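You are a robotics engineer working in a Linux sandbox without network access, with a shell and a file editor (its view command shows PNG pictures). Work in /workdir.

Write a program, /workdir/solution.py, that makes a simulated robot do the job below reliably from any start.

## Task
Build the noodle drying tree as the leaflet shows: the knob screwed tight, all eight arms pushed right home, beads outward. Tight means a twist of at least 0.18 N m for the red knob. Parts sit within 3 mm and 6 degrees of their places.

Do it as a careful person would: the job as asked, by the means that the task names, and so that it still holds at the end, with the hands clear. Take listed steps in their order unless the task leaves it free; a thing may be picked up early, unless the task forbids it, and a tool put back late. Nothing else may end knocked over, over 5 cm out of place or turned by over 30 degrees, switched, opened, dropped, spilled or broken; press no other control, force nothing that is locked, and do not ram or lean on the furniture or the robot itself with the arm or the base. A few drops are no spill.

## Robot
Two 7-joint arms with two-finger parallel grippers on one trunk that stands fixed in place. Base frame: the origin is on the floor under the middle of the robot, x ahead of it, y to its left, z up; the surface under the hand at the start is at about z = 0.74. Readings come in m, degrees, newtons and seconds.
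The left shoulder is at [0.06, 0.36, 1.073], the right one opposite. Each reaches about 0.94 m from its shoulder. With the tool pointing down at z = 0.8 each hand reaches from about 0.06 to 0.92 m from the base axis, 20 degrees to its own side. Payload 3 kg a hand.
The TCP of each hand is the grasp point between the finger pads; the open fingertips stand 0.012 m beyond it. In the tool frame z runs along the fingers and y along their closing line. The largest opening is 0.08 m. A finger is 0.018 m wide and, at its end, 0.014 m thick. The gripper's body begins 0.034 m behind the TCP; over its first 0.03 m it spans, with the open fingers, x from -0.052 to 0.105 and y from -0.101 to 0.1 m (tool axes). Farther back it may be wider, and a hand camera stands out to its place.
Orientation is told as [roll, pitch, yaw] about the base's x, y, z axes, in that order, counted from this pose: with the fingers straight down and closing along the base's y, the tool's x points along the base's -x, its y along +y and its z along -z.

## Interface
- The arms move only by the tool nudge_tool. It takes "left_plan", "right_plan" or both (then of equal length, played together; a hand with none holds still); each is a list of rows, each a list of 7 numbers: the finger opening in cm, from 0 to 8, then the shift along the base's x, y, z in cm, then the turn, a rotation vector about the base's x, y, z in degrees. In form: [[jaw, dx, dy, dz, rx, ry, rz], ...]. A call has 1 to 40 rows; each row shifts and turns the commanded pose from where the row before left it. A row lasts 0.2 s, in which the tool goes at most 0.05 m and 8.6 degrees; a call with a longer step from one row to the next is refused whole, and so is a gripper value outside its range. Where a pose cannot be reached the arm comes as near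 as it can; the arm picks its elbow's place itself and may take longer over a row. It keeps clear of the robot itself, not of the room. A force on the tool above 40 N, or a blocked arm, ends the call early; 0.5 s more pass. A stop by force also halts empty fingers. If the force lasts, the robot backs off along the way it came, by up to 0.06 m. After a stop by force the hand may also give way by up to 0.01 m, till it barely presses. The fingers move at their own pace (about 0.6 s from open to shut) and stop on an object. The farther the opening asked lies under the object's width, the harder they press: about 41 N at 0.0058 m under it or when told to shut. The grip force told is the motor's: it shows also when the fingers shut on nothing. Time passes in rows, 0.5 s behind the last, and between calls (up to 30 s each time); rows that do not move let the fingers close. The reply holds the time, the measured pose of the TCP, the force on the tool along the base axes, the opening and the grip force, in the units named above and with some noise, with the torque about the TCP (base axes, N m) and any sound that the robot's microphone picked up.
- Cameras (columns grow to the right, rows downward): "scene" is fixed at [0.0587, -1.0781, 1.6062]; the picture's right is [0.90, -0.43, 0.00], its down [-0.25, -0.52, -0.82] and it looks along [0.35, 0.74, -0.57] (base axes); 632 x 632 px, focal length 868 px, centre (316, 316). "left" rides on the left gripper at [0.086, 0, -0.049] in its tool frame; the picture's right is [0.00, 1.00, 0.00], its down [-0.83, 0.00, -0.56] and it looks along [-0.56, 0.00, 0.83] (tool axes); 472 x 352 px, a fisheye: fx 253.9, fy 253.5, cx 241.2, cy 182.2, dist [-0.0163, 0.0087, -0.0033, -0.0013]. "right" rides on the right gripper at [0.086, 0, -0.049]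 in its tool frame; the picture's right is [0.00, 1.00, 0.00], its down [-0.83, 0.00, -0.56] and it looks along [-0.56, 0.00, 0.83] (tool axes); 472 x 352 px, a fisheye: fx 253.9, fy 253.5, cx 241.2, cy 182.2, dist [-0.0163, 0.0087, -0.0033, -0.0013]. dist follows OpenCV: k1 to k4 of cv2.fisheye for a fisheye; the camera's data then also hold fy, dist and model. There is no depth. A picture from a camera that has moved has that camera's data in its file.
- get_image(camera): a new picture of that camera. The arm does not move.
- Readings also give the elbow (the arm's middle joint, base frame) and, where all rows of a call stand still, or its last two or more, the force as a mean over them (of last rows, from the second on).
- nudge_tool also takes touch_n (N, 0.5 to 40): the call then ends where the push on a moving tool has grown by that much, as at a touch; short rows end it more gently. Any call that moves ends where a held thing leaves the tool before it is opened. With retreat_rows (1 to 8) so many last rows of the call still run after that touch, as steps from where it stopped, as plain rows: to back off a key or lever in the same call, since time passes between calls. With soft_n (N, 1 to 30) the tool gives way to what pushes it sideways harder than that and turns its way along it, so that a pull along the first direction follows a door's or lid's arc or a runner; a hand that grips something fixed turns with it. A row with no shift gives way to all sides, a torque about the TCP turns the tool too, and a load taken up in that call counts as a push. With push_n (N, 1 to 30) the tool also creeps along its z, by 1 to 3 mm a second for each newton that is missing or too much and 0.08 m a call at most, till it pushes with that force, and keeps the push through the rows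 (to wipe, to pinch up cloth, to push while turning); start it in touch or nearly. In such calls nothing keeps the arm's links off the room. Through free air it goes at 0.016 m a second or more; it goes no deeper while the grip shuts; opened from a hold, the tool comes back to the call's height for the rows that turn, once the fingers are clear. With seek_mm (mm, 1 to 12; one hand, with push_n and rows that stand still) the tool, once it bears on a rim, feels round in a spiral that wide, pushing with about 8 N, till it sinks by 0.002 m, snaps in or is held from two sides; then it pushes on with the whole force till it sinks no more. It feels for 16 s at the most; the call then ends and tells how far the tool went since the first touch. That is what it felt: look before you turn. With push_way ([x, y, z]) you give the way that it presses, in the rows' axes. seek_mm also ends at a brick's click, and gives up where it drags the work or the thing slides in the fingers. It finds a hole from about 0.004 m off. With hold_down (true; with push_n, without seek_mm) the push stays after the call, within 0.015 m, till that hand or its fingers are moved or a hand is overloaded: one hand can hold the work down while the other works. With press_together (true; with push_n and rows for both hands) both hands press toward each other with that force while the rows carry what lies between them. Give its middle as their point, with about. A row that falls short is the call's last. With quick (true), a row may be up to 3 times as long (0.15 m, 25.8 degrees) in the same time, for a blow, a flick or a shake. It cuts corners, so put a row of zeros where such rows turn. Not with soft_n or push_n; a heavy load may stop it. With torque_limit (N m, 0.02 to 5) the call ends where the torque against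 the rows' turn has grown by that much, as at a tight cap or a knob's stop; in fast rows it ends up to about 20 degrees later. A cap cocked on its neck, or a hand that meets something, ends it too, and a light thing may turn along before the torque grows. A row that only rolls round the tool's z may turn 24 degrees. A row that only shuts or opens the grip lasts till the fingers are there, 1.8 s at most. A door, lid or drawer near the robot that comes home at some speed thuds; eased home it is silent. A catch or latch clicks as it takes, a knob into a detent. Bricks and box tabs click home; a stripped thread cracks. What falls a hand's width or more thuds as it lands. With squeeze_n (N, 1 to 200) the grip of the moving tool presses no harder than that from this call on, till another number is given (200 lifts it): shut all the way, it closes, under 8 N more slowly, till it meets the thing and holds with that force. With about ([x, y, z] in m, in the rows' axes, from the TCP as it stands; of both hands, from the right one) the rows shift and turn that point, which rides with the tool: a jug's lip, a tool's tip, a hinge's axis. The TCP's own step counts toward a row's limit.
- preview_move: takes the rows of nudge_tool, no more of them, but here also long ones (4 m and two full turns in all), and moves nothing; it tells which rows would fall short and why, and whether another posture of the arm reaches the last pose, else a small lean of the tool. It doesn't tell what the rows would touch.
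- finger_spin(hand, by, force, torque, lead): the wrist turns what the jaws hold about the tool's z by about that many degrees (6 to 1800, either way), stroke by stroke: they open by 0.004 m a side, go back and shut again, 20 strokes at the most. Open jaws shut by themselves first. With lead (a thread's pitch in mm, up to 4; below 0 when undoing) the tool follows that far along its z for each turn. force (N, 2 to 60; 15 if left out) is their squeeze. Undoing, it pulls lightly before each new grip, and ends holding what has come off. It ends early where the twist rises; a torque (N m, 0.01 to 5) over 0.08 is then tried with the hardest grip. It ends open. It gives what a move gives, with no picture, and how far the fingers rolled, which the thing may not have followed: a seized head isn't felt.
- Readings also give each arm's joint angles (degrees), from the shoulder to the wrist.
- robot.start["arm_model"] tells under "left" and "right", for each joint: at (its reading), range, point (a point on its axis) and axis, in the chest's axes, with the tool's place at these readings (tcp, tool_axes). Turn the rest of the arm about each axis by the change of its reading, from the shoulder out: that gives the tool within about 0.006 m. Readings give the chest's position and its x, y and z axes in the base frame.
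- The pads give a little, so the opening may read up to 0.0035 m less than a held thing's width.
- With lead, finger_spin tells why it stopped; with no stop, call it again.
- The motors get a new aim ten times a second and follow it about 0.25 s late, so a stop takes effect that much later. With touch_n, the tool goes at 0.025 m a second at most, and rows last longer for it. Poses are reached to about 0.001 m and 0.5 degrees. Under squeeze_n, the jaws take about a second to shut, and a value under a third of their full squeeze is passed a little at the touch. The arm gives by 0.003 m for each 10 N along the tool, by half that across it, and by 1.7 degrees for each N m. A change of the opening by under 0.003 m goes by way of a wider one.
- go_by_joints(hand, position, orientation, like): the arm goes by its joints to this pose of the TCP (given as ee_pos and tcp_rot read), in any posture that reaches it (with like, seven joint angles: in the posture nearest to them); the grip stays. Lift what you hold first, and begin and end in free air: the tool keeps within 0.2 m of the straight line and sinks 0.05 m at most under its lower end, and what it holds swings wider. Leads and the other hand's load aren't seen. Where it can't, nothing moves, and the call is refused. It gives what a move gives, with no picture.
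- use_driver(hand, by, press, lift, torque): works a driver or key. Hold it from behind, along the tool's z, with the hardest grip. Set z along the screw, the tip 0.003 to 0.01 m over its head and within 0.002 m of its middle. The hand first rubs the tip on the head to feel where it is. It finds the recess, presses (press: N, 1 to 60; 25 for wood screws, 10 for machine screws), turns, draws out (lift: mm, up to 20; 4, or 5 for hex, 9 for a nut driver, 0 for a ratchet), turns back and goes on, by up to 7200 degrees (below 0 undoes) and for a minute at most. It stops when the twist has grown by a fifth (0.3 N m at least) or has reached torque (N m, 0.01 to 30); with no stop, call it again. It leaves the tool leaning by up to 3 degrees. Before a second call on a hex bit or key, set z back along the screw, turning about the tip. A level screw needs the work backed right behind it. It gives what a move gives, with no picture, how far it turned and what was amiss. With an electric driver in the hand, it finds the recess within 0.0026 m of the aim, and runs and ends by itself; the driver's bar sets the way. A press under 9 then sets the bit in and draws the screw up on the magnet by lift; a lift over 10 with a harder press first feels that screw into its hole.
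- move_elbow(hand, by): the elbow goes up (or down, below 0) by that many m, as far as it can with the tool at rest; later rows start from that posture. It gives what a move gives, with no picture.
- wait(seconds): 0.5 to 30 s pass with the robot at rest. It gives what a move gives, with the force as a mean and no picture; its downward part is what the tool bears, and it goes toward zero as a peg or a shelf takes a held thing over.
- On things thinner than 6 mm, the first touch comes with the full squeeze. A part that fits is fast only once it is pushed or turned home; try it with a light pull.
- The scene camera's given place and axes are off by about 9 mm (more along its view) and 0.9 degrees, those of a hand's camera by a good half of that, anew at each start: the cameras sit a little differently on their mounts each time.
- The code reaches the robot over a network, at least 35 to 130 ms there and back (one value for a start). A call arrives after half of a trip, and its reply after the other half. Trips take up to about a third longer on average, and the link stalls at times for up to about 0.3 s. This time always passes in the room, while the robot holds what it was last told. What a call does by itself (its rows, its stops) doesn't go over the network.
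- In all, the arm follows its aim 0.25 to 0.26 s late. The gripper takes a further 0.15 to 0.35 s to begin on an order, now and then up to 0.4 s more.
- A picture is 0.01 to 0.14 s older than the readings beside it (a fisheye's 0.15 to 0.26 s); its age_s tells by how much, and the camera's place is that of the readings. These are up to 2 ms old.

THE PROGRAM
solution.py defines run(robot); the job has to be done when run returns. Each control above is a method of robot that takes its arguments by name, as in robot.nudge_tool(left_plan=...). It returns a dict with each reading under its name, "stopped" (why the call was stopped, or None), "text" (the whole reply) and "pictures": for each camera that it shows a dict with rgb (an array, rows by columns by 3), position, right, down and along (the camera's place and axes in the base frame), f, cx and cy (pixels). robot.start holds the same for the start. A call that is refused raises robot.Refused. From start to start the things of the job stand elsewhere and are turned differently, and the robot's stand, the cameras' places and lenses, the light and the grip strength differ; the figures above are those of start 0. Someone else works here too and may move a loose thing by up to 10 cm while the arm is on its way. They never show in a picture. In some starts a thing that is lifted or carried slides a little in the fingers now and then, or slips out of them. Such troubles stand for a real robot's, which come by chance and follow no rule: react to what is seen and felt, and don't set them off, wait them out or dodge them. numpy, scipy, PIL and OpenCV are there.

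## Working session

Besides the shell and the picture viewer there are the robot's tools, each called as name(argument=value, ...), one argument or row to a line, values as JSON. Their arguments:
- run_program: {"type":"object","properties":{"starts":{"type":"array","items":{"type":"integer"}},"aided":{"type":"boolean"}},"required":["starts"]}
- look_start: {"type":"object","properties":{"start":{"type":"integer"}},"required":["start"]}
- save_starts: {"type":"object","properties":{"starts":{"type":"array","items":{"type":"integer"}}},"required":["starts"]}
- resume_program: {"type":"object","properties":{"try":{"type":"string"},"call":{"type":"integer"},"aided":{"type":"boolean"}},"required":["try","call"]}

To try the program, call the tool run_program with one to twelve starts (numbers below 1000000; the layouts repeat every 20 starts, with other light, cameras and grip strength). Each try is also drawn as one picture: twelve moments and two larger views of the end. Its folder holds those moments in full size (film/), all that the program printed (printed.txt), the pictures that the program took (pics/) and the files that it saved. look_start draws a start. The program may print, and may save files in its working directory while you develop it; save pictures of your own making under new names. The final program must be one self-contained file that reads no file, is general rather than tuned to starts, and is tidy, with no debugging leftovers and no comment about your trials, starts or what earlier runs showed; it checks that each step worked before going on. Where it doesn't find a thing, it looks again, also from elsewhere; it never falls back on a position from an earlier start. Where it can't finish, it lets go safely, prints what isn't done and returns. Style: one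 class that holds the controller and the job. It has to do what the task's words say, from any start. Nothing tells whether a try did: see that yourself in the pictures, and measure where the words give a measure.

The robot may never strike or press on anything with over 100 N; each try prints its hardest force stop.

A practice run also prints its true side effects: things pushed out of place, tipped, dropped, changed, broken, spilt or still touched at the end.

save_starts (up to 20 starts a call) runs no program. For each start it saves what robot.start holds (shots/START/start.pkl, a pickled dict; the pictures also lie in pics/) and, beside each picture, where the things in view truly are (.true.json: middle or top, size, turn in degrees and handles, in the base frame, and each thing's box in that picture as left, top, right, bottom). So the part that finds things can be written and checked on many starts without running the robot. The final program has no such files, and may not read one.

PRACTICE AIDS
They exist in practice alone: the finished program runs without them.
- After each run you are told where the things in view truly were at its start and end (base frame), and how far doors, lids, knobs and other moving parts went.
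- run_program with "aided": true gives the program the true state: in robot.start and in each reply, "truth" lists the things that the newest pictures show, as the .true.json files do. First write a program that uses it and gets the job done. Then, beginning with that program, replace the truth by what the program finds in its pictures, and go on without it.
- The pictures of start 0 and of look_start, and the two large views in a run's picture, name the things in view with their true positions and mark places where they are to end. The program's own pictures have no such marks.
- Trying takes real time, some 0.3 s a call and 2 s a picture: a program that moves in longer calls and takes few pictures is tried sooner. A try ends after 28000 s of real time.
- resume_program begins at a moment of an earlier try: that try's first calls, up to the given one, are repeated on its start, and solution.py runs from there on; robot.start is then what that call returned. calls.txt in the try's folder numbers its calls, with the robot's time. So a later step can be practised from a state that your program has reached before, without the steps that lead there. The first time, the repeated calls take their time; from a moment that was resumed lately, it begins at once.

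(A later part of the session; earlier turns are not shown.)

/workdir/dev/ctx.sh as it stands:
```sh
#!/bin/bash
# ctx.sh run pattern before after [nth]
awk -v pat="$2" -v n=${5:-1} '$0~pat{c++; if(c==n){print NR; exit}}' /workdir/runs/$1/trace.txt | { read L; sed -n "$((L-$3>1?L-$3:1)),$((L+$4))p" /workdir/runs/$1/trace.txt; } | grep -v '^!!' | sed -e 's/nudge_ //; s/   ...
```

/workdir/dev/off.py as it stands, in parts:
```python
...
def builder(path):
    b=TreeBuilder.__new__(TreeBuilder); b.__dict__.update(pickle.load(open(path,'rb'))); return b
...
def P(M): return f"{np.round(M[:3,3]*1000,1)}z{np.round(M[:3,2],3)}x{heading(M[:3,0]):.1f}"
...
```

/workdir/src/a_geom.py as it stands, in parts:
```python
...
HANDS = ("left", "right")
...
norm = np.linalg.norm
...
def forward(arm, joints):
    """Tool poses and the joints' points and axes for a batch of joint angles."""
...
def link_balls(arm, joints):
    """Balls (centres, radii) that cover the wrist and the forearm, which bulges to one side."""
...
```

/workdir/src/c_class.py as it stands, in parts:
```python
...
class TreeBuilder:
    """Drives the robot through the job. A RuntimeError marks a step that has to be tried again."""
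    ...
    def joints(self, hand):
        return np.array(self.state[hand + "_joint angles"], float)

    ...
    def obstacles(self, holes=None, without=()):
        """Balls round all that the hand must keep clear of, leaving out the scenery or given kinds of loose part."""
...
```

run_program(
  starts=[51,52,53,54,55,56,57,58,59],
  aided=true,
)

```text
start 51: the program ran to its end; ended at 1189 s after 610 calls; force stops 0; side effects: none; picture: runs/045_start51/film.png
truly, at the start (base frame, m): marble foot middle [0.582, -0.014, 0.767], turned 51.0 degrees; square post middle [0.688, 0.29, 0.752], turned 99.0 degrees; green hub middle [0.673, -0.22, 0.759], turned -96.0 degrees; drying arm middle [0.474, 0.315, 0.763], turned -51.0 degrees; drying arm middle [0.499, 0.285, 0.763], turned -51.0 degrees; drying arm middle [0.523, 0.255, 0.763], turned -51.0 degrees; drying arm middle [0.548, 0.226, 0.763], turned -51.0 degrees; drying arm middle [0.462, -0.265, 0.763], turned -71.0 degrees; drying arm middle [0.475, -0.303, 0.763], turned -71.0 degrees; drying arm middle [0.487, -0.339, 0.763], turned -71.0 degrees; drying arm middle [0.499, -0.373, 0.763], turned -71.0 degrees; red knob middle [0.8, -0.42, 0.757], turned -67.0 degrees; notched rest middle [0.515, 0.274, 0.751], turned -51.0 degrees; notched rest middle [0.486, -0.318, 0.751], turned -71.0 degrees; leaflet middle [0.895, -0.093, 0.873], turned -86.0 degrees
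truly, at the end (base frame, m): marble foot middle [0.582, -0.014, 0.767], turned 51.0 degrees; square post middle [0.582, -0.014, 0.88], turned -130.0 degrees; green hub middle [0.582, -0.014, 0.969], turned -130.0 degrees; drying arm middle [0.499, -0.021, 0.961], turned 95.0 degrees; drying arm middle [0.528, -0.077, 0.961], turned 139.0 degrees; drying arm middle [0.665, -0.007, 0.961], turned -84.0 degrees; drying arm middle [0.636, 0.049, 0.961], turned -41.0 degrees; drying arm middle [0.588, -0.097, 0.961], turned -176.0 degrees; drying arm middle [0.645, -0.068, 0.961], turned -131.0 degrees; drying arm middle [0.518, 0.04, 0.961], turned 49.0 degrees; drying arm middle [0.575, 0.069, 0.961], turned 4.0 degrees; red knob middle [0.582, -0.014, 1.005], turned -123.0 degrees; notched rest middle [0.488, -0.323, 0.751], turned -71.0 degrees
The drying tree is built.

start 52: the program ran to its end; ended at 1452 s after 785 calls; force stops 0; side effects: none; picture: runs/045_start52/film.png
truly, at the start (base frame, m): marble foot middle [0.412, -0.074, 0.767], turned -130.0 degrees; square post middle [0.601, 0.083, 0.752], turned 102.0 degrees; green hub middle [0.647, -0.17, 0.759], turned -48.0 degrees; drying arm middle [0.404, 0.221, 0.763], turned -60.0 degrees; drying arm middle [0.424, 0.186, 0.763], turned -60.0 degrees; drying arm middle [0.443, 0.153, 0.763], turned -60.0 degrees; drying arm middle [0.462, 0.12, 0.763], turned -60.0 degrees; drying arm middle [0.353, -0.259, 0.763], turned -55.0 degrees; drying arm middle [0.375, -0.291, 0.763], turned -55.0 degrees; drying arm middle [0.397, -0.323, 0.763], turned -55.0 degrees; drying arm middle [0.418, -0.352, 0.763], turned -55.0 degrees; red knob middle [0.524, -0.525, 0.757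], turned -143.0 degrees; notched rest middle [0.391, -0.303, 0.751], turned -55.0 degrees; notched rest middle [0.438, 0.173, 0.751], turned -60.0 degrees; mixing basin middle [0.885, 0.38, 0.783], turned -90.0 degrees; leaflet middle [0.863, -0.091, 0.873], turned -91.0 degrees
truly, at the end (base frame, m): marble foot middle [0.412, -0.074, 0.767], turned -130.0 degrees; square post middle [0.412, -0.074, 0.88], turned -129.0 degrees; green hub middle [0.412, -0.074, 0.969], turned -39.0 degrees; drying arm middle [0.465, -0.01, 0.961], turned -40.0 degrees; drying arm middle [0.348, -0.02, 0.961], turned 50.0 degrees; drying arm middle [0.33, -0.081, 0.961], turned 95.0 degrees; drying arm middle [0.421, -0.156, 0.961], turned -175.0 degrees; drying arm middle [0.476, -0.127, 0.961], turned -129.0 degrees; drying arm middle [0.495, -0.066, 0.961], turned -85.0 degrees; drying arm middle [0.36, -0.138, 0.961], turned 141.0 degrees; drying arm middle [0.405, 0.009, 0.961], turned 4.0 degrees; red knob middle [0.412, -0.074, 1.005], turned 161.0 degrees; notched rest middle [0.393, -0.307, 0.751], turned -55.0 degrees
The drying tree is built.
#481 the tree is not where it was | #539 the fingers did not close on the arm | #595 the fingers did not close on the arm

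start 53: the program ran to its end; ended at 1065 s after 536 calls; force stops 0; side effects: none; picture: runs/045_start53/film.png
truly, at the start (base frame, m): marble foot middle [0.596, -0.109, 0.767], turned 45.0 degrees; square post middle [0.642, 0.132, 0.752], turned 127.0 degrees; green hub middle [0.487, -0.491, 0.759], turned -102.0 degrees; drying arm middle [0.382, 0.296, 0.763], turned -81.0 degrees; drying arm middle [0.388, 0.257, 0.763], turned -81.0 degrees; drying arm middle [0.393, 0.22, 0.763], turned -81.0 degrees; drying arm middle [0.399, 0.182, 0.763], turned -81.0 degrees; drying arm middle [0.489, -0.272, 0.763], turned -90.0 degrees; drying arm middle [0.489, -0.312, 0.763], turned -90.0 degrees; drying arm middle [0.489, -0.35, 0.763], turned -90.0 degrees; drying arm middle [0.489, -0.386, 0.763], turned -90.0 degrees; red knob middle [0.76, -0.443, 0.757], turned 178.0 degrees; notched rest middle [0.495, -0.33, 0.751], turned -90.0 degrees; notched rest middle [0.396, 0.24, 0.751], turned -81.0 degrees; leaflet middle [0.891, -0.011, 0.873], turned -107.0 degrees; mixing basin middle [0.935, 0.43, 0.783], turned -90.0 degrees
truly, at the end (base frame, m): marble foot middle [0.596, -0.109, 0.767], turned 45.0 degrees; square post middle [0.596, -0.109, 0.88], turned -135.0 degrees; green hub middle [0.596, -0.109, 0.969], turned -135.0 degrees; drying arm middle [0.679, -0.108, 0.961], turned -89.0 degrees; drying arm middle [0.538, -0.168, 0.961], turned 135.0 degrees; drying arm middle [0.654, -0.049, 0.961], turned -45.0 degrees; drying arm middle [0.512, -0.109, 0.96], turned 89.0 degrees; drying arm middle [0.595, -0.026, 0.961], turned 1.0 degrees; drying arm middle [0.596, -0.192, 0.961], turned -180.0 degrees; drying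 arm middle [0.537, -0.05, 0.961], turned 46.0 degrees; drying arm middle [0.655, -0.167, 0.961], turned -134.0 degrees; red knob middle [0.596, -0.109, 1.005], turned 117.0 degrees
The drying tree is built.

start 54: the program ran to its end; ended at 1028 s after 495 calls; force stops 0; side effects: none; picture: runs/045_start54/film.png
truly, at the start (base frame, m): marble foot middle [0.444, 0.059, 0.767], turned -96.0 degrees; square post middle [0.679, 0.176, 0.752], turned 118.0 degrees; green hub middle [0.591, -0.185, 0.759], turned 72.0 degrees; drying arm middle [0.478, 0.33, 0.763], turned -71.0 degrees; drying arm middle [0.491, 0.293, 0.763], turned -71.0 degrees; drying arm middle [0.503, 0.257, 0.763], turned -71.0 degrees; drying arm middle [0.515, 0.221, 0.763], turned -71.0 degrees; drying arm middle [0.409, -0.1, 0.763], turned -69.0 degrees; drying arm middle [0.424, -0.137, 0.763], turned -69.0 degrees; drying arm middle [0.437, -0.173, 0.763], turned -69.0 degrees; drying arm middle [0.45, -0.207, 0.763], turned -69.0 degrees; red knob middle [0.515, -0.363, 0.757], turned -35.0 degrees; notched rest middle [0.436, -0.152, 0.751], turned -69.0 degrees; notched rest middle [0.502, 0.277, 0.751], turned -71.0 degrees; mixing basin middle [0.935, 0.48, 0.783], turned -90.0 degrees; leaflet middle [0.91, -0.057, 0.873], turned -97.0 degrees
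truly, at the end (base frame, m): marble foot middle [0.444, 0.059, 0.767], turned -96.0 degrees; square post middle [0.444, 0.06, 0.88], turned -96.0 degrees; green hub middle [0.444, 0.059, 0.969], turned 85.0 degrees; drying arm middle [0.496, -0.005, 0.961], turned -140.0 degrees; drying arm middle [0.527, 0.052, 0.961], turned -95.0 degrees; drying arm middle [0.379, 0.007, 0.961], turned 129.0 degrees; drying arm middle [0.508, 0.113, 0.961], turned -50.0 degrees; drying arm middle [0.361, 0.068, 0.961], turned 84.0 degrees; drying arm middle [0.39, 0.123, 0.961], turned 39.0 degrees; drying arm middle [0.435, -0.023, 0.961], turned 174.0 degrees; drying arm middle [0.452, 0.142, 0.961], turned -5.0 degrees; red knob middle [0.444, 0.059, 1.005], turned -63.0 degrees
The drying tree is built.

start 55: the program ran to its end; ended at 1002 s after 507 calls; force stops 0; side effects: none; picture: runs/045_start55/film.png
truly, at the start (base frame, m): marble foot middle [0.534, 0.018, 0.767], turned -153.0 degrees; square post middle [0.727, 0.267, 0.752], turned 81.0 degrees; green hub middle [0.659, -0.234, 0.759], turned 63.0 degrees; drying arm middle [0.428, 0.304, 0.763], turned -66.0 degrees; drying arm middle [0.444, 0.267, 0.763], turned -66.0 degrees; drying arm middle [0.46, 0.233, 0.763], turned -66.0 degrees; drying arm middle [0.475, 0.198, 0.763], turned -66.0 degrees; drying arm middle [0.462, -0.294, 0.763], turned -101.0 degrees; drying arm middle [0.454, -0.333, 0.763], turned -101.0 degrees; drying arm middle [0.447, -0.37, 0.763], turned -101.0 degrees; drying arm middle [0.441, -0.406, 0.763], turned -101.0 degrees; red knob middle [0.679, -0.38, 0.757], turned 170.0 degrees; notched rest middle [0.457, 0.253, 0.751], turned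 -66.0 degrees; notched rest middle [0.457, -0.352, 0.751], turned -101.0 degrees
truly, at the end (base frame, m): marble foot middle [0.534, 0.018, 0.767], turned -153.0 degrees; square post middle [0.533, 0.018, 0.88], turned -153.0 degrees; green hub middle [0.533, 0.018, 0.969], turned 28.0 degrees; drying arm middle [0.608, 0.056, 0.961], turned -63.0 degrees; drying arm middle [0.508, -0.061, 0.961], turned 162.0 degrees; drying arm middle [0.46, -0.02, 0.961], turned 117.0 degrees; drying arm middle [0.559, 0.097, 0.961], turned -19.0 degrees; drying arm middle [0.572, -0.056, 0.961], turned -152.0 degrees; drying arm middle [0.496, 0.092, 0.961], turned 26.0 degrees; drying arm middle [0.454, 0.043, 0.961], turned 72.0 degrees; drying arm middle [0.613, -0.007, 0.961], turned -107.0 degrees; red knob middle [0.533, 0.018, 1.005], turned 180.0 degrees; notched rest middle [0.456, -0.355, 0.751], turned -101.0 degrees
The drying tree is built.

start 56: the program ran to its end; ended at 969 s after 498 calls; force stops 0; side effects: none; picture: runs/045_start56/film.png
truly, at the start (base frame, m): marble foot middle [0.446, 0.014, 0.767], turned -114.0 degrees; square post middle [0.659, 0.204, 0.752], turned 103.0 degrees; green hub middle [0.598, -0.262, 0.759], turned -104.0 degrees; drying arm middle [0.53, 0.323, 0.763], turned -112.0 degrees; drying arm middle [0.514, 0.286, 0.763], turned -112.0 degrees; drying arm middle [0.5, 0.251, 0.763], turned -112.0 degrees; drying arm middle [0.486, 0.216, 0.763], turned -112.0 degrees; drying arm middle [0.459, -0.26, 0.763], turned -105.0 degrees; drying arm middle [0.449, -0.298, 0.763], turned -105.0 degrees; drying arm middle [0.439, -0.335, 0.763], turned -105.0 degrees; drying arm middle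 [0.43, -0.37, 0.763], turned -105.0 degrees; red knob middle [0.589, -0.353, 0.757], turned 72.0 degrees; notched rest middle [0.513, 0.267, 0.751], turned -112.0 degrees; notched rest middle [0.45, -0.317, 0.751], turned -105.0 degrees; leaflet middle [0.869, -0.075, 0.873], turned -97.0 degrees; mixing basin middle [0.935, 0.43, 0.783], turned -90.0 degrees
truly, at the end (base frame, m): marble foot middle [0.446, 0.014, 0.767], turned -114.0 degrees; square post middle [0.446, 0.014, 0.88], turned -114.0 degrees; green hub middle [0.446, 0.014, 0.969], turned -114.0 degrees; drying arm middle [0.411, -0.062, 0.961], turned 155.0 degrees; drying arm middle [0.522, -0.022, 0.961], turned -115.0 degrees; drying arm middle [0.368, -0.016, 0.961], turned 110.0 degrees; drying arm middle [0.481, 0.089, 0.961], turned -25.0 degrees; drying arm middle [0.37, 0.048, 0.961], turned 66.0 degrees; drying arm middle [0.417, 0.092, 0.961], turned 20.0 degrees; drying arm middle [0.476, -0.064, 0.961], turned -160.0 degrees; drying arm middle [0.524, 0.043, 0.961], turned -68.0 degrees; red knob middle [0.446, 0.014, 1.005], turned 28.0 degrees; notched rest middle [0.45, -0.317, 0.751], turned -105.0 degrees
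The drying tree is built.

start 57: the program ran to its end; ended at 1014 s after 521 calls; force stops 0; side effects: none; picture: runs/045_start57/film.png
truly, at the start (base frame, m): marble foot middle [0.48, -0.082, 0.767], turned -107.0 degrees; square post middle [0.591, 0.237, 0.752], turned 108.0 degrees; green hub middle [0.78, -0.432, 0.759], turned 4.0 degrees; drying arm middle [0.443, 0.255, 0.763], turned -103.0 degrees; drying arm middle [0.434, 0.216, 0.763], turned -103.0 degrees; drying arm middle [0.425, 0.179, 0.763], turned -103.0 degrees; drying arm middle [0.416, 0.142, 0.763], turned -103.0 degrees; drying arm middle [0.463, -0.267, 0.763], turned -117.0 degrees; drying arm middle [0.445, -0.303, 0.763], turned -117.0 degrees; drying arm middle [0.427, -0.337, 0.763], turned -117.0 degrees; drying arm middle [0.411, -0.369, 0.763], turned -117.0 degrees; red knob middle [0.547, -0.479, 0.757], turned 95.0 degrees; notched rest middle [0.435, 0.197, 0.751], turned -103.0 degrees; notched rest middle [0.442, -0.322, 0.751], turned -117.0 degrees; leaflet middle [0.801, -0.001, 0.873], turned -78.0 degrees
truly, at the end (base frame, m): marble foot middle [0.48, -0.082, 0.767], turned -107.0 degrees; square post middle [0.481, -0.082, 0.88], turned -107.0 degrees; green hub middle [0.481, -0.082, 0.969], turned -17.0 degrees; drying arm middle [0.407, -0.121, 0.961], turned 119.0 degrees; drying arm middle [0.457, -0.162, 0.961], turned 163.0 degrees; drying arm middle [0.554, -0.042, 0.961], turned -61.0 degrees; drying arm middle [0.504, -0.002, 0.961], turned -17.0 degrees; drying arm middle [0.401, -0.058, 0.961], turned 74.0 degrees; drying arm middle [0.442, -0.008, 0.961], turned 29.0 degrees; drying arm middle [0.561, -0.105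, 0.961], turned -106.0 degrees; drying arm middle [0.521, -0.155, 0.961], turned -151.0 degrees; red knob middle [0.481, -0.082, 1.005], turned 57.0 degrees; notched rest middle [0.443, -0.32, 0.751], turned -117.0 degrees
The drying tree is built.

start 58: the program ran to its end; ended at 1053 s after 502 calls; force stops 0; side effects: none; picture: runs/045_start58/film.png
truly, at the start (base frame, m): marble foot middle [0.448, -0.058, 0.767], turned -92.0 degrees; square post middle [0.557, 0.224, 0.752], turned 79.0 degrees; green hub middle [0.575, -0.262, 0.759], turned -126.0 degrees; drying arm middle [0.336, 0.208, 0.763], turned -72.0 degrees; drying arm middle [0.348, 0.17, 0.763], turned -72.0 degrees; drying arm middle [0.36, 0.134, 0.763], turned -72.0 degrees; drying arm middle [0.372, 0.098, 0.763], turned -72.0 degrees; drying arm middle [0.378, -0.286, 0.763], turned -105.0 degrees; drying arm middle [0.368, -0.325, 0.763], turned -105.0 degrees; drying arm middle [0.358, -0.361, 0.763], turned -105.0 degrees; drying arm middle [0.349, -0.396, 0.763], turned -105.0 degrees; red knob middle [0.641, -0.447, 0.757], turned -118.0 degrees; notched rest middle [0.369, -0.344, 0.751], turned -105.0 degrees; leaflet middle [0.824, -0.087, 0.873], turned -84.0 degrees; mixing basin middle [0.835, 0.38, 0.783], turned -90.0 degrees; notched rest middle [0.359, 0.155, 0.751], turned -72.0 degrees
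truly, at the end (base frame, m): marble foot middle [0.448, -0.058, 0.767], turned -92.0 degrees; square post middle [0.448, -0.058, 0.88], turned -92.0 degrees; green hub middle [0.448, -0.057, 0.969], turned -92.0 degrees; drying arm middle [0.51, -0.001, 0.961], turned -47.0 degrees; drying arm middle [0.387, -0.114, 0.961], turned 132.0 degrees; drying arm middle [0.365, -0.054, 0.961], turned 88.0 degrees; drying arm middle [0.445, -0.141, 0.961], turned 177.0 degrees; drying arm middle [0.505, -0.119, 0.961], turned -137.0 degrees; drying arm middle [0.532, -0.062, 0.961], turned -93.0 degrees; drying arm middle [0.452, 0.026, 0.961], turned -3.0 degrees; drying arm middle [0.392, 0.004, 0.961], turned 43.0 degrees; red knob middle [0.448, -0.058, 1.005], turned -141.0 degrees; notched rest middle [0.369, -0.344, 0.751], turned -105.0 degrees
The drying tree is built.

start 59: the program ran to its end; ended at 1028 s after 507 calls; force stops 0; side effects: none; picture: runs/045_start59/film.png
truly, at the start (base frame, m): marble foot middle [0.514, -0.116, 0.767], turned 149.0 degrees; square post middle [0.585, 0.251, 0.752], turned 86.0 degrees; green hub middle [0.642, -0.32, 0.759], turned -97.0 degrees; drying arm middle [0.46, 0.248, 0.763], turned -124.0 degrees; drying arm middle [0.438, 0.215, 0.763], turned -124.0 degrees; drying arm middle [0.417, 0.184, 0.763], turned -124.0 degrees; drying arm middle [0.395, 0.152, 0.763], turned -124.0 degrees; drying arm middle [0.319, -0.28, 0.763], turned -86.0 degrees; drying arm middle [0.321, -0.32, 0.763], turned -86.0 degrees; drying arm middle [0.324, -0.358, 0.763], turned -86.0 degrees; drying arm middle [0.327, -0.394, 0.763], turned -86.0 degrees; red knob middle [0.717, -0.399, 0.757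], turned -20.0 degrees; notched rest middle [0.433, 0.197, 0.751], turned -124.0 degrees; notched rest middle [0.329, -0.337, 0.751], turned -86.0 degrees; leaflet middle [0.844, -0.008, 0.873], turned -85.0 degrees
truly, at the end (base frame, m): marble foot middle [0.514, -0.116, 0.767], turned 149.0 degrees; square post middle [0.514, -0.116, 0.88], turned -121.0 degrees; green hub middle [0.514, -0.116, 0.969], turned -121.0 degrees; drying arm middle [0.585, -0.159, 0.961], turned -121.0 degrees; drying arm middle [0.595, -0.096, 0.961], turned -77.0 degrees; drying arm middle [0.443, -0.073, 0.961], turned 58.0 degrees; drying arm middle [0.433, -0.136, 0.961], turned 103.0 degrees; drying arm middle [0.471, -0.187, 0.961], turned 150.0 degrees; drying arm middle [0.557, -0.045, 0.961], turned -32.0 degrees; drying arm middle [0.534, -0.197, 0.961], turned -166.0 degrees; drying arm middle [0.494, -0.035, 0.961], turned 13.0 degrees; red knob middle [0.514, -0.116, 1.005], turned -70.0 degrees; notched rest middle [0.329, -0.339, 0.751], turned -86.0 degrees
The drying tree is built.
```

```bash
cd /workdir; python3 dev/lat.py 045 | cut -c1-90; grep -c reach_for_arm runs/045*/trace.txt; grep SETBACK runs/045_start52/trace.txt | cut -c1-200; W=170 dev/ctx.sh 045_start52 SETBACK 14 3 1
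```

```text
045_start51  hub-foot   -1 mean -0.6 true [-1.3 -0.9 -0.9 -0.9 -0.3 -0.3 -0.3 -0.2] own [-
045_start52  hub-foot    1 mean -0.9 true [-1.7 -1.7 -1.6 -0.9 -0.9 -0.7 -0.1  0.4] own [-
045_start53  hub-foot    0 mean  0.6 true [0.  0.  0.  0.7 0.7 1.  1.  1.4] own [-0.   0.3
045_start54  hub-foot    1 mean -0.9 true [-1.9 -1.8 -1.7 -1.3 -0.7  0.2  0.2  0.3] own [-
045_start55  hub-foot    1 mean -1.1 true [-2.1 -1.8 -1.6 -0.8 -0.8 -0.7 -0.5 -0.3] own [-
045_start56  hub-foot    0 mean -0.8 true [-2.  -1.5 -1.1 -0.9 -0.9 -0.1  0.1  0.1] own [-
045_start57  hub-foot    0 mean  0.6 true [-0.3 -0.3  0.4  0.4  1.   1.   1.4  1.4] own [0
045_start58  hub-foot    0 mean -0.7 true [-2.  -1.3 -1.1 -0.6 -0.6 -0.1 -0.1  0.1] own [-
045_start59  hub-foot    0 mean -0.2 true [-0.3 -0.3 -0.3 -0.3 -0.2 -0.2 -0.2 -0.2] own [-
72 [(1, 0.306), (1.5, 0.153), (2, 0.028), (2.5, 0.0), (3, 0.0)]
runs/045_start51/trace.txt:6
runs/045_start52/trace.txt:5
runs/045_start53/trace.txt:1
runs/045_start54/trace.txt:0
runs/045_start55/trace.txt:0
runs/045_start56/trace.txt:0
runs/045_start57/trace.txt:0
runs/045_start58/trace.txt:0
runs/045_start59/trace.txt:0
SETBACK RuntimeError('the tree is not where it was') ['fit_arm', 'line_up', 'take_aim', 'sight_tree']
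SETBACK RuntimeError('the fingers did not close on the arm') ['fit_arm', 'fetch', 'grasp']
SETBACK RuntimeError('the fingers did not close on the arm') ['fit_arm', 'fetch', 'grasp']
 #472 t964 r n9 p[ 431.7 -349.3 765.4] F[-0.3, -0.1, 0.5] w0.022 {'tn': 3} 
 #473 t966 r n4 p[ 431.7 -349.4 765.5] F[0.3, 0.3, 0.2] w0.0091 
 #474 t968 r n7 p[ 430.3 -348.7 807.6] F[0.5, -0.2, 0.0] w0.0091 
route_costs r n10 worst 3.3 cost 3.2 
route_costs r n54 worst 2.0 cost 2.9 
 #476 t974 r n23 p[ 400.7 59. 1039.9] F[-0.1, 0.3, -0.7] w0.0091 
 #478 picture 80 right arm [11.17 -0.42 7.26] tilt 90 TH [412. -74.] -40.0 0:0.7/2 2:0.7/2 3:0.3/2 5:0.5/2 6:0.1/2 7:0.4/2 4:0.1/2
measure_load arm n1 first sup 0.97 sh[0.97 nan] sc 0.12 change [-0.11 0. -0.14][-0. -0.02 0.01]
see_fitted hub True sup 0.57 sh[0.57] sc 0.57 d[-0. 0. 0. -0.07 -0.09 0. ] hub [411.8 -74. 949.5]z[ 0. -0. 1.]x50.1 
 #479 t978 r n9 p[ 399.7 59.7 1006.1] F[0.5, 0.6, 0.4] w0.0091 {'tn': 5} 
 #481 picture 81 right arm [11.28 -0.12 6.34] tilt 90 TH [412. -74.] -40.0 0:0.7/2 2:0.7/2 3:0.3/2 5:0.5/2 6:0.1/2 7:0.4/2 4:0.1/2
measure_load arm n1 first sup 0.97 sh[0.97 nan] sc 0.15 change [ 0.04 -0.05 -0.22][-0.02 -0.03 0.05]
see_fitted hub False sup 0.33 sh[0.33] sc 1.91 d[-0. -0. 0. 0.24 0.04 -0. ] hub [411.8 -74. 949.5]z[ 0. -0. 1.]x50.1 
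SETBACK RuntimeError('the tree is not where it was') ['fit_arm', 'line_up', 'take_aim', 'sight_tree']
STEP call 481 t979
route_costs r n10 worst 3.4 cost 3.3 
route_costs r n66 worst 3.4 cost 3.3 
```

```bash
cd /workdir && W=170 dev/ctx.sh 045_start52 SETBACK 14 1 2;  W=170 dev/ctx.sh 045_start52 SETBACK 11 1 3
```

```text
 #530 picture 91 right TH [412. -74.] -40.0 0:0.7/2 2:0.7/2 3:0.3/2 5:0.5/2 6:0.1/2 7:0.4/2 4:0.1/2
candidates arm [0.94] 
refine arm sup 0.96 sh[0.96 0.97] sc 0.19 d[-0.06 -0.07 0. -0. 0.01 0.02] [ 364.5 -396.6 762.2]z[ 0.82 0.57 -0. ]x-146.8 
plan_arm right hole 1 rod 0 grip [-3.5 0. 82. ]z[ 0.87 0. -0.5 ]x180.0 roll 0 cost 0.3 
route_costs r n5 worst 2.8 cost 2.5 
 #532 t1055 r n6 p[ 430.2 -348.7 823.6] F[0.1, -1.4, -0.7] w0.0216 
 #534 picture 92 right arm [-19.35 -2.55 58.92] tilt 90 TH [412. -74.] -40.0 0:0.7/2 2:0.7/2 3:0.3/2 5:0.5/2 6:0.1/2 7:0.4/2 4:0.1/2
refine arm sup 0.93 sh[0.95 0.82] sc 0.17 d[-0.26 -0.19 0. 0. -0. -0. ] [ 364.3 -396.8 762.2]z[ 0.82 0.57 -0. ]x-148.5 
 #535 t1058 r n8 p[ 434.6 -352.1 799. ] F[0.0, 0.3, -0.1] w0.0216 {'tn': 6} row 8: the arm was blocked (forearm on something outside) {'the right forearm leant on somethi
 #536 t1059 r n9 p[ 438. -354.6 796.3] F[0.4, -0.3, -0.1] w0.0216 {'tn': 3} row 3: the arm was blocked (forearm on something outside) {'the right forearm leant on somethi
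 #537 t1060 r n2 p[ 437. -354.5 796.9] F[-0.9, -0.7, -0.7] w0.0216 {'the right forearm leant on something, up to 14 N': '', 'hardest press of base, trunk or arm so far': 
 #538 t1062 r n4 p[ 437.1 -354.5 796.9] F[0.3, 0.5, 0.1] w0.0216 {'the right forearm leant on something, up to 9 N': '', 'hardest press of base, trunk or arm so far': '44
 #539 t1064 r n7 p[ 437.4 -353.5 846.3] F[0.1, 1.4, 0.4] w0.0216 {'the right forearm leant on something, up to 9 N': '', 'hardest press of base, trunk or arm so far': '44
SETBACK RuntimeError('the fingers did not close on the arm') ['fit_arm', 'fetch', 'grasp']
STEP call 539 t1064
 #587 t1125 r n5 p[ 449.5 -337.3 823.5] F[-0.4, -0.3, -0.1] w0.0222 {'hardest press of base, trunk or arm so far': '44 N', 'stops so far': 2}
 #588 t1126 wait r n0 p[ 449.5 -337.3 823.7] F[0.4, 0.6, 0.1] w0.0222 {'seconds': 0.5} {'hardest press of base, trunk or arm so far': '44 N', 'stops so far': 2}
 #589 picture 103 right arm [12.33 -0.8 69.08] tilt 90 TH [412. -74.] -40.0 0:0.7/2 2:-0.0/2 3:-0.7/2 5:-0.4/2 6:0.1/2 7:0.4/2 4:0.1/2
refine arm sup 0.96 sh[0.95 1. ] sc 0.13 d[-0.14 -0.19 -0.03 -0. 0. 0.06] [ 364.2 -397.1 762.1]z[ 0.82 0.57 -0. ]x-145.0 
 #590 t1128 r n8 p[ 449.3 -336.3 791.8] F[-0.1, 0.7, 0.5] w0.0222 {'tn': 6} {'hardest press of base, trunk or arm so far': '44 N', 'stops so far': 2}
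 #591 t1129 r n2 p[ 449.9 -337.4 793.3] F[0.9, 0.5, 0.4] w0.0222 {'hardest press of base, trunk or arm so far': '44 N', 'stops so far': 2}
 #592 t1131 r n9 p[ 452.6 -340.1 777.9] F[-0.1, -0.5, 0.8] w0.0222 {'tn': 3} row 7: touch {'the right forearm leant on something, up to 25 N': '', 'hardest press of base,
 #593 t1132 r n2 p[ 452.4 -339.2 779. ] F[-0.2, 0.7, 0.3] w0.0222 {'the right forearm leant on something, up to 8 N': '', 'hardest press of base, trunk or arm so far': '4
 #594 t1134 r n4 p[ 452.3 -339.1 778.9] F[0.1, 0.6, -0.2] w0.0222 {'the right forearm leant on something, up to 4 N': '', 'hardest press of base, trunk or arm so far': '4
 #595 t1136 r n7 p[ 450.8 -338.5 828. ] F[-0.2, -0.9, -0.2] w0.0222 {'the right forearm leant on something, up to 4 N': '', 'hardest press of base, trunk or arm so far': 
SETBACK RuntimeError('the fingers did not close on the arm') ['fit_arm', 'fetch', 'grasp']
STEP call 595 t1136
```

```bash
cd /workdir && awk 'NR>1' runs/045_start52/trace.txt | grep -nE "^  #(46[4-9]|47[0-4]|48[2-9]|49[0-9]|5[0-3][0-9]) t" | sed 's/nudge_ //; s/  */ /g; s/F\[[^]]*\]//' | cut -d: -f2- | cut -c1-130 | tail -42; grep "#535 " runs/045_start52/trace.txt | cut -c150-500; grep "#536 " runs/045_start52/trace.txt | cut -c150-500
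```

```text
 #465 t955 r n11 p[ 429.9 -346. 828.7]  w0.022 q[ -2 8 7 149 -17 41 -16] 
 #468 t959 r n8 p[ 431.7 -349.1 796.6]  w0.022 q[ -2 14 5 148 -20 37 -14] {'touch_n': 6} 
 #469 t960 r n2 p[ 431.2 -350.6 794.4]  w0.022 q[ -2 14 5 148 -20 37 -14] 
 #470 t961 r n2 p[ 429.7 -350.2 793.6]  w0.022 q[ -2 14 5 148 -20 36 -13] 
 #471 t962 r n2 p[ 430.7 -349.8 793.5]  w0.022 q[ -2 14 5 148 -20 36 -13] 
 #472 t964 r n9 p[ 431.7 -349.3 765.4]  w0.022 q[ -1 20 4 147 -22 33 -11] {'touch_n': 3} 
 #473 t966 r n4 p[ 431.7 -349.4 765.5]  w0.0091 q[ -1 20 4 147 -22 33 -11] 
 #474 t968 r n7 p[ 430.3 -348.7 807.6]  w0.0091 q[ -2 12 6 149 -18 38 -14] 
 #483 t988 r n28 p[ 428.9 -346.1 814. ]  w0.0091 q[ -2 10 6 149 -18 39 -15] 
 #484 t992 r n21 p[ 430.6 -348.2 768.7]  w0.0091 q[ -1 19 4 147 -22 33 -12] {'touch_n': 3} row 18 (right hand): touch 
 #485 t994 r n4 p[ 430.6 -348.2 768.7]  w0.0223 q[ -1 19 4 147 -22 33 -12] 
 #486 t996 r n7 p[ 429.8 -348.5 819.5]  w0.0223 q[ -2 10 6 149 -17 40 -16] 
 #488 t1001 r n17 p[ 385.7 -95.6 1100.6]  w0.0801 q[ 19 -30 18 144 12 57 -15] 
 #492 t1007 r n20 p[ 444.7 -75.1 1100.2]  w0.0801 q[ 37 -9 -2 124 4 72 -146] 
 #496 t1016 r n37 p[ 421.2 -104. 1139.4]  w0.0801 q[ 10 -25 16 134 28 68 90] 
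 #500 t1021 r n11 p[ 400.4 -68.5 1132. ]  w0.0801 q[ 18 -19 18 128 10 73 48] 
 #504 t1027 r n13 p[ 358.3 -498.5 1139.3]  w0.0801 q[ 2 -46 -21 146 -15 78 -9] 
 #506 t1029 l n7 p[ 420.8 326.8 1106.5]  w0.0799 q[-27 -24 27 133 10 89 -5] 
 #510 t1033 l n9 p[ 642.2 217.3 1109.8]  w0.0799 q[-18 17 36 93 -7 84 19] 
 #514 t1038 l n12 p[ 361.9 499.6 1135.3]  w0.0799 q[-35 -42 8 147 6 75 -30] 
 #516 t1040 r n7 p[ 420.8 -329.5 1108.3]  w0.0801 q[ 13 -21 -8 133 -1 88 6] 
 #520 t1043 r n9 p[ 638.5 -218.5 1110. ]  w0.0801 q[16 13 -4 94 3 83 12] 
 #524 t1048 r n10 p[ 463. -356.8 901.1]  w0.0801 q[ 9 5 -9 137 1 62 0] 
 #528 t1051 r n7 p[ 412.6 -361.4 911.2]  w0.0801 q[ 9 -15 -10 161 -8 38 -23] 
 #532 t1055 r n6 p[ 430.2 -348.7 823.6]  w0.0216 q[ 12 13 -5 143 -15 52 -15] 
 #535 t1058 r n8 p[ 434.6 -352.1 799. ]  w0.0216 q[ 15 17 -8 142 -15 48 -15] {'touch_n': 6} row 8 (right hand): the arm was blocke
 #536 t1059 r n9 p[ 438. -354.6 796.3]  w0.0216 q[ 14 18 -9 142 -15 47 -15] {'touch_n': 3} row 3 (right hand): the arm was blocked
 #537 t1060 r n2 p[ 437. -354.5 796.9]  w0.0216 q[ 14 18 -9 142 -15 47 -15] {'the right forearm leant on something, up to 14 N': '
 #538 t1062 r n4 p[ 437.1 -354.5 796.9]  w0.0216 q[ 14 18 -9 142 -15 47 -15] {'the right forearm leant on something, up to 9 N': '
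 #539 t1064 r n7 p[ 437.4 -353.5 846.3]  w0.0216 q[ 15 10 -8 142 -14 54 -16] {'the right forearm leant on something, up to 9 N': '
was blocked (forearm on something outside) {'the right forearm leant on something, up to 45 N': '', 'hardest press of base, trunk or arm so far': '44 N', 'stops so far': 1}
 was blocked (forearm on something outside) {'the right forearm leant on something, up to 45 N': '', 'hardest press of base, trunk or arm so far': '44 N', 'stops so far': 2}
```

```bash
cd /workdir && cat > /tmp/a.py <<'E'
exec(open('/workdir/dev/off.py').read())
import os
run='/workdir/runs/045_start52'
st=sorted(glob.glob(run+'/step*.pkl')); print([os.path.basename(s)[4:8] for s in st])
b=builder([s for s in st if int(os.path.basename(s)[4:8])<535][-1]); arm=b.arms['right']
for q in ([15,17,-8,142,-15,48,-15],[-1,20,4,147,-22,33,-11]):
    q=np.array([q],float); T,pts,ax=forward(arm,q); c,r=link_balls(arm,q)
    print(P(T[0]), 'elbow',pts[0,3]*1000,'wrist',pts[0,5]*1000); 
    balls=b.obstacles()
    for ci,ri in zip(c[0],r):
        g=norm(balls[:,:3]-ci,axis=1)-balls[:,3]-ri; print('   ',ci*1000,round(g.min()*1000),balls[g.argmin()]*1000)
print(len(b.scenery), b.scenery[:,:2].min(0), b.scenery[:,:2].max(0))
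E
python3 /tmp/a.py; grep -E "^  #59[0-2] " runs/045_start52/trace.txt | cut -c1-140; grep -E "^plan_arm" runs/045_start52/trace.txt | tail -5; ls runs/045_start52/film | head -20
```

```text
['0000', '0076', '0087', '0096', '0104', '0114', '0122', '0130', '0164', '0200', '0252', '0280', '0308', '0340', '0369', '0401', '0431', '0461', '0481', '0486', '0502', '0522', '0539', '0556', '0577', '0595', '0611', '0631', '0667', '0683', '0698', '0706', '0712', '0728', '0740', '0757', '0767', '0783']
[ 435.4 -347.4  801.2]z[-0.4  -0.28 -0.88]x-145.6 elbow [ 227.49 -326.7  1351.29] wrist [ 443.01 -312.48 1023.2 ]
    [ 518.46 -288.39  984.88] 56 [ 424.96 -217.16  962.68    9.  ]
    [ 532.3  -278.56 1015.49] 61 [ 522.65 -166.15  962.35    9.  ]
    [ 443.01 -312.48 1023.2 ] 45 [ 424.96 -217.16  962.68    9.  ]
    [ 470.16 -381.68 1033.14] 116 [ 424.96 -217.16  962.68    9.  ]
    [ 442.95 -377.66 1097.71] 142 [ 424.96 -217.16  962.68    9.  ]
    [ 408.5  -355.18 1159.62] 164 [  59.83 -359.71 1073.    135.  ]
    [ 366.8  -323.56 1229.52] 146 [  59.83 -359.71 1073.    135.  ]
    [ 334.15 -315.01 1302.74] 161 [  59.83 -359.71 1073.    135.  ]
[ 427.  -349.3  762.2]z[-0.29 -0.2  -0.94]x-145.4 elbow [ 245.29 -357.23 1341.78] wrist [ 411.78 -340.8   986.38]
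    [ 488.66 -308.16  958.71] 47 [ 424.96 -217.16  962.68    9.  ]
    [ 498.94 -301.3   991.46] 52 [ 424.96 -217.16  962.68    9.  ]
    [ 411.78 -340.8   986.38] 58 [ 424.96 -217.16  962.68    9.  ]
    [ 442.44 -409.08  991.06] 126 [ 424.96 -217.16  962.68    9.  ]
    [ 424.69 -406.91 1058.92] 144 [ 424.96 -217.16  962.68    9.  ]
    [ 398.76 -386.53 1125.54] 149 [  59.83 -359.71 1073.    135.  ]
    [ 366.5  -357.39 1201.27] 132 [  59.83 -359.71 1073.    135.  ]
    [ 344.46 -351.   1278.55] 151 [  59.83 -359.71 1073.    135.  ]
851 [ 0.76 -0.74] [0.96 0.54]
  #590 t1128 nudge_ r n8 p[ 449.3 -336.3  791.8] F[-0.1, 0.7, 0.5] w0.0222 q[  2  17   3 145 -17  38 -14] {'touch_n': 6}  {'hardest press of
  #591 t1129 nudge_ r n2 p[ 449.9 -337.4  793.3] F[0.9, 0.5, 0.4] w0.0222 q[  2  16   3 145 -17  38 -14]   {'hardest press of base, trunk or
  #592 t1131 nudge_ r n9 p[ 452.6 -340.1  777.9] F[-0.1, -0.5, 0.8] w0.0222 q[  2  19   2 144 -18  36 -13] {'touch_n': 3} row 7 (right hand)
plan_arm left hole 3 rod 1 grip [-3.8  0.  81.4]z[ 0.94  0.   -0.34]x180.0 roll 0 cost 0.0 (0.5s)
plan_arm right hole 1 rod 0 grip [-3.8  0.  81.4]z[ 0.94  0.   -0.34]x180.0 roll 0 cost 0.1 (0.3s)
plan_arm right hole 1 rod 0 grip [-3.5  0.  82. ]z[ 0.87  0.   -0.5 ]x180.0 roll 0 cost 0.3 (0.3s)
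plan_arm right hole 1 rod 0 grip [ -3.8   0.  104.4]z[ 0.94  0.   -0.34]x180.0 roll 0 cost 10.0 (0.2s)
plan_arm right hole 1 rod 0 grip [-3.9  0.  52.9]z[ 0.97  0.   -0.23]x180.0 roll 12 cost 11.4 (0.2s)
00_0s.png
01_33s.png
02_74s.png
03_133s.png
04_192s.png
05_279s.png
06_454s.png
07_673s.png
08_882s.png
09_1096s.png
10_1284s.png
11_1452s.png
```

```bash
cd /workdir && ls shots | head -30 | tr '\n' ' '; cat > /tmp/a.py <<'E'
exec(open('/workdir/dev/off.py').read())
from PIL import Image
ims=[]
for s in (0,1,2):
    st=pickle.load(open(f'/workdir/shots/{s}/start.pkl','rb'))
    b=TreeBuilder(SimpleNamespace(start=st)); p=st['pictures']['scene']; im=p['rgb'].copy()
    R=np.array([p['right'],p['down'],p['along']])
    for h in HANDS:
        c,r=link_balls(b.arms[h],b.joints(h)[None]); print(s,h,b.arms[h].axes[5],forward(b.arms[h],b.joints(h)[None])[2][0,5],p['position'])
        for ci,ri in zip(c[0],r):
            l=R@(ci-p['position']); cv2.circle(im,(int(p['cx']+p['f']*l[0]/l[2]),int(p['cy']+p['f']*l[1]/l[2])),int(p['f']*ri/l[2]),(255,0,0) if h=='left' else (0,200,0),1)
    ims.append(im)
Image.fromarray(np.hstack(ims)).save('/workdir/dev/a.png')
E
python3 /tmp/a.py
```

```text
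0 1 10 11 12 13 14 15 16 17 18 19 2 3 4 5 6 7 8 9 0 left [0.4  0.92 0.  ] [0.4  0.92 0.  ] [ 0.06 -1.08  1.61]
0 right [-0.15  0.99  0.  ] [-0.15  0.99  0.  ] [ 0.06 -1.08  1.61]
1 left [0.25 0.97 0.  ] [0.25 0.97 0.  ] [0.16 0.66 1.37]
1 right [-0.23  0.97  0.  ] [-0.23  0.97  0.  ] [0.16 0.66 1.37]
2 left [0.04 1.   0.  ] [ 0.04  1.   -0.  ] [0.14 0.74 1.45]
2 right [-0.44  0.9   0.  ] [-0.44  0.9  -0.  ] [0.14 0.74 1.45]
```

View /workdir/dev/a.png

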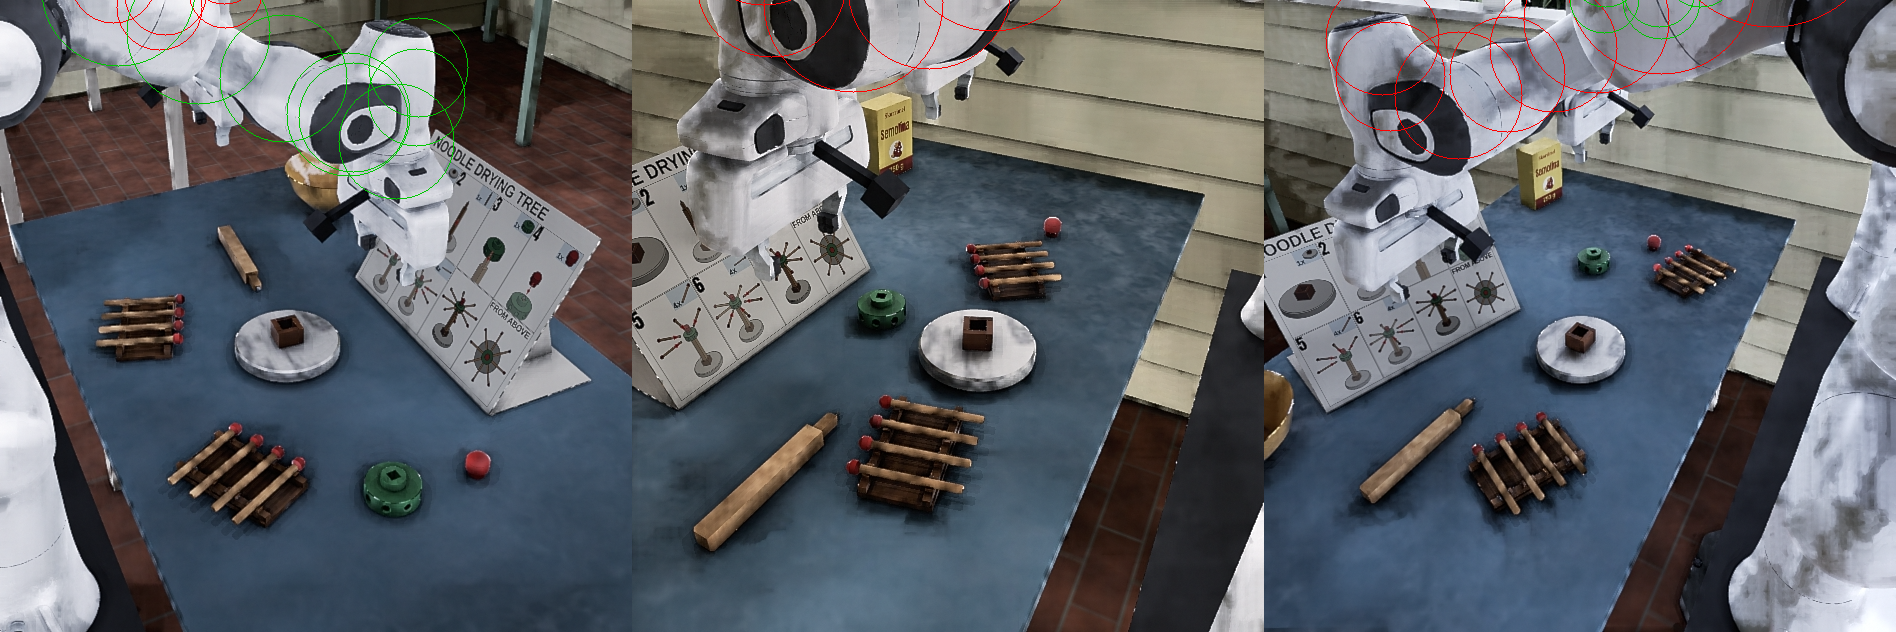

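```bash
cd /workdir && python3 - <<'E'
from PIL import Image
import glob,numpy as np
fs=sorted(glob.glob('runs/045_start52/film/*.png'))
ims=[Image.open(fs[i]).convert('RGB') for i in (2,4,6,7,8,9)]
print(ims[0].size)
w,h=ims[0].size; S=Image.new('RGB',(3*w,2*h))
for i,im in enumerate(ims): S.paste(im,((i%3)*w,(i//3)*h))
S.save('dev/a.png')
E
```

```text
(640, 400)
```

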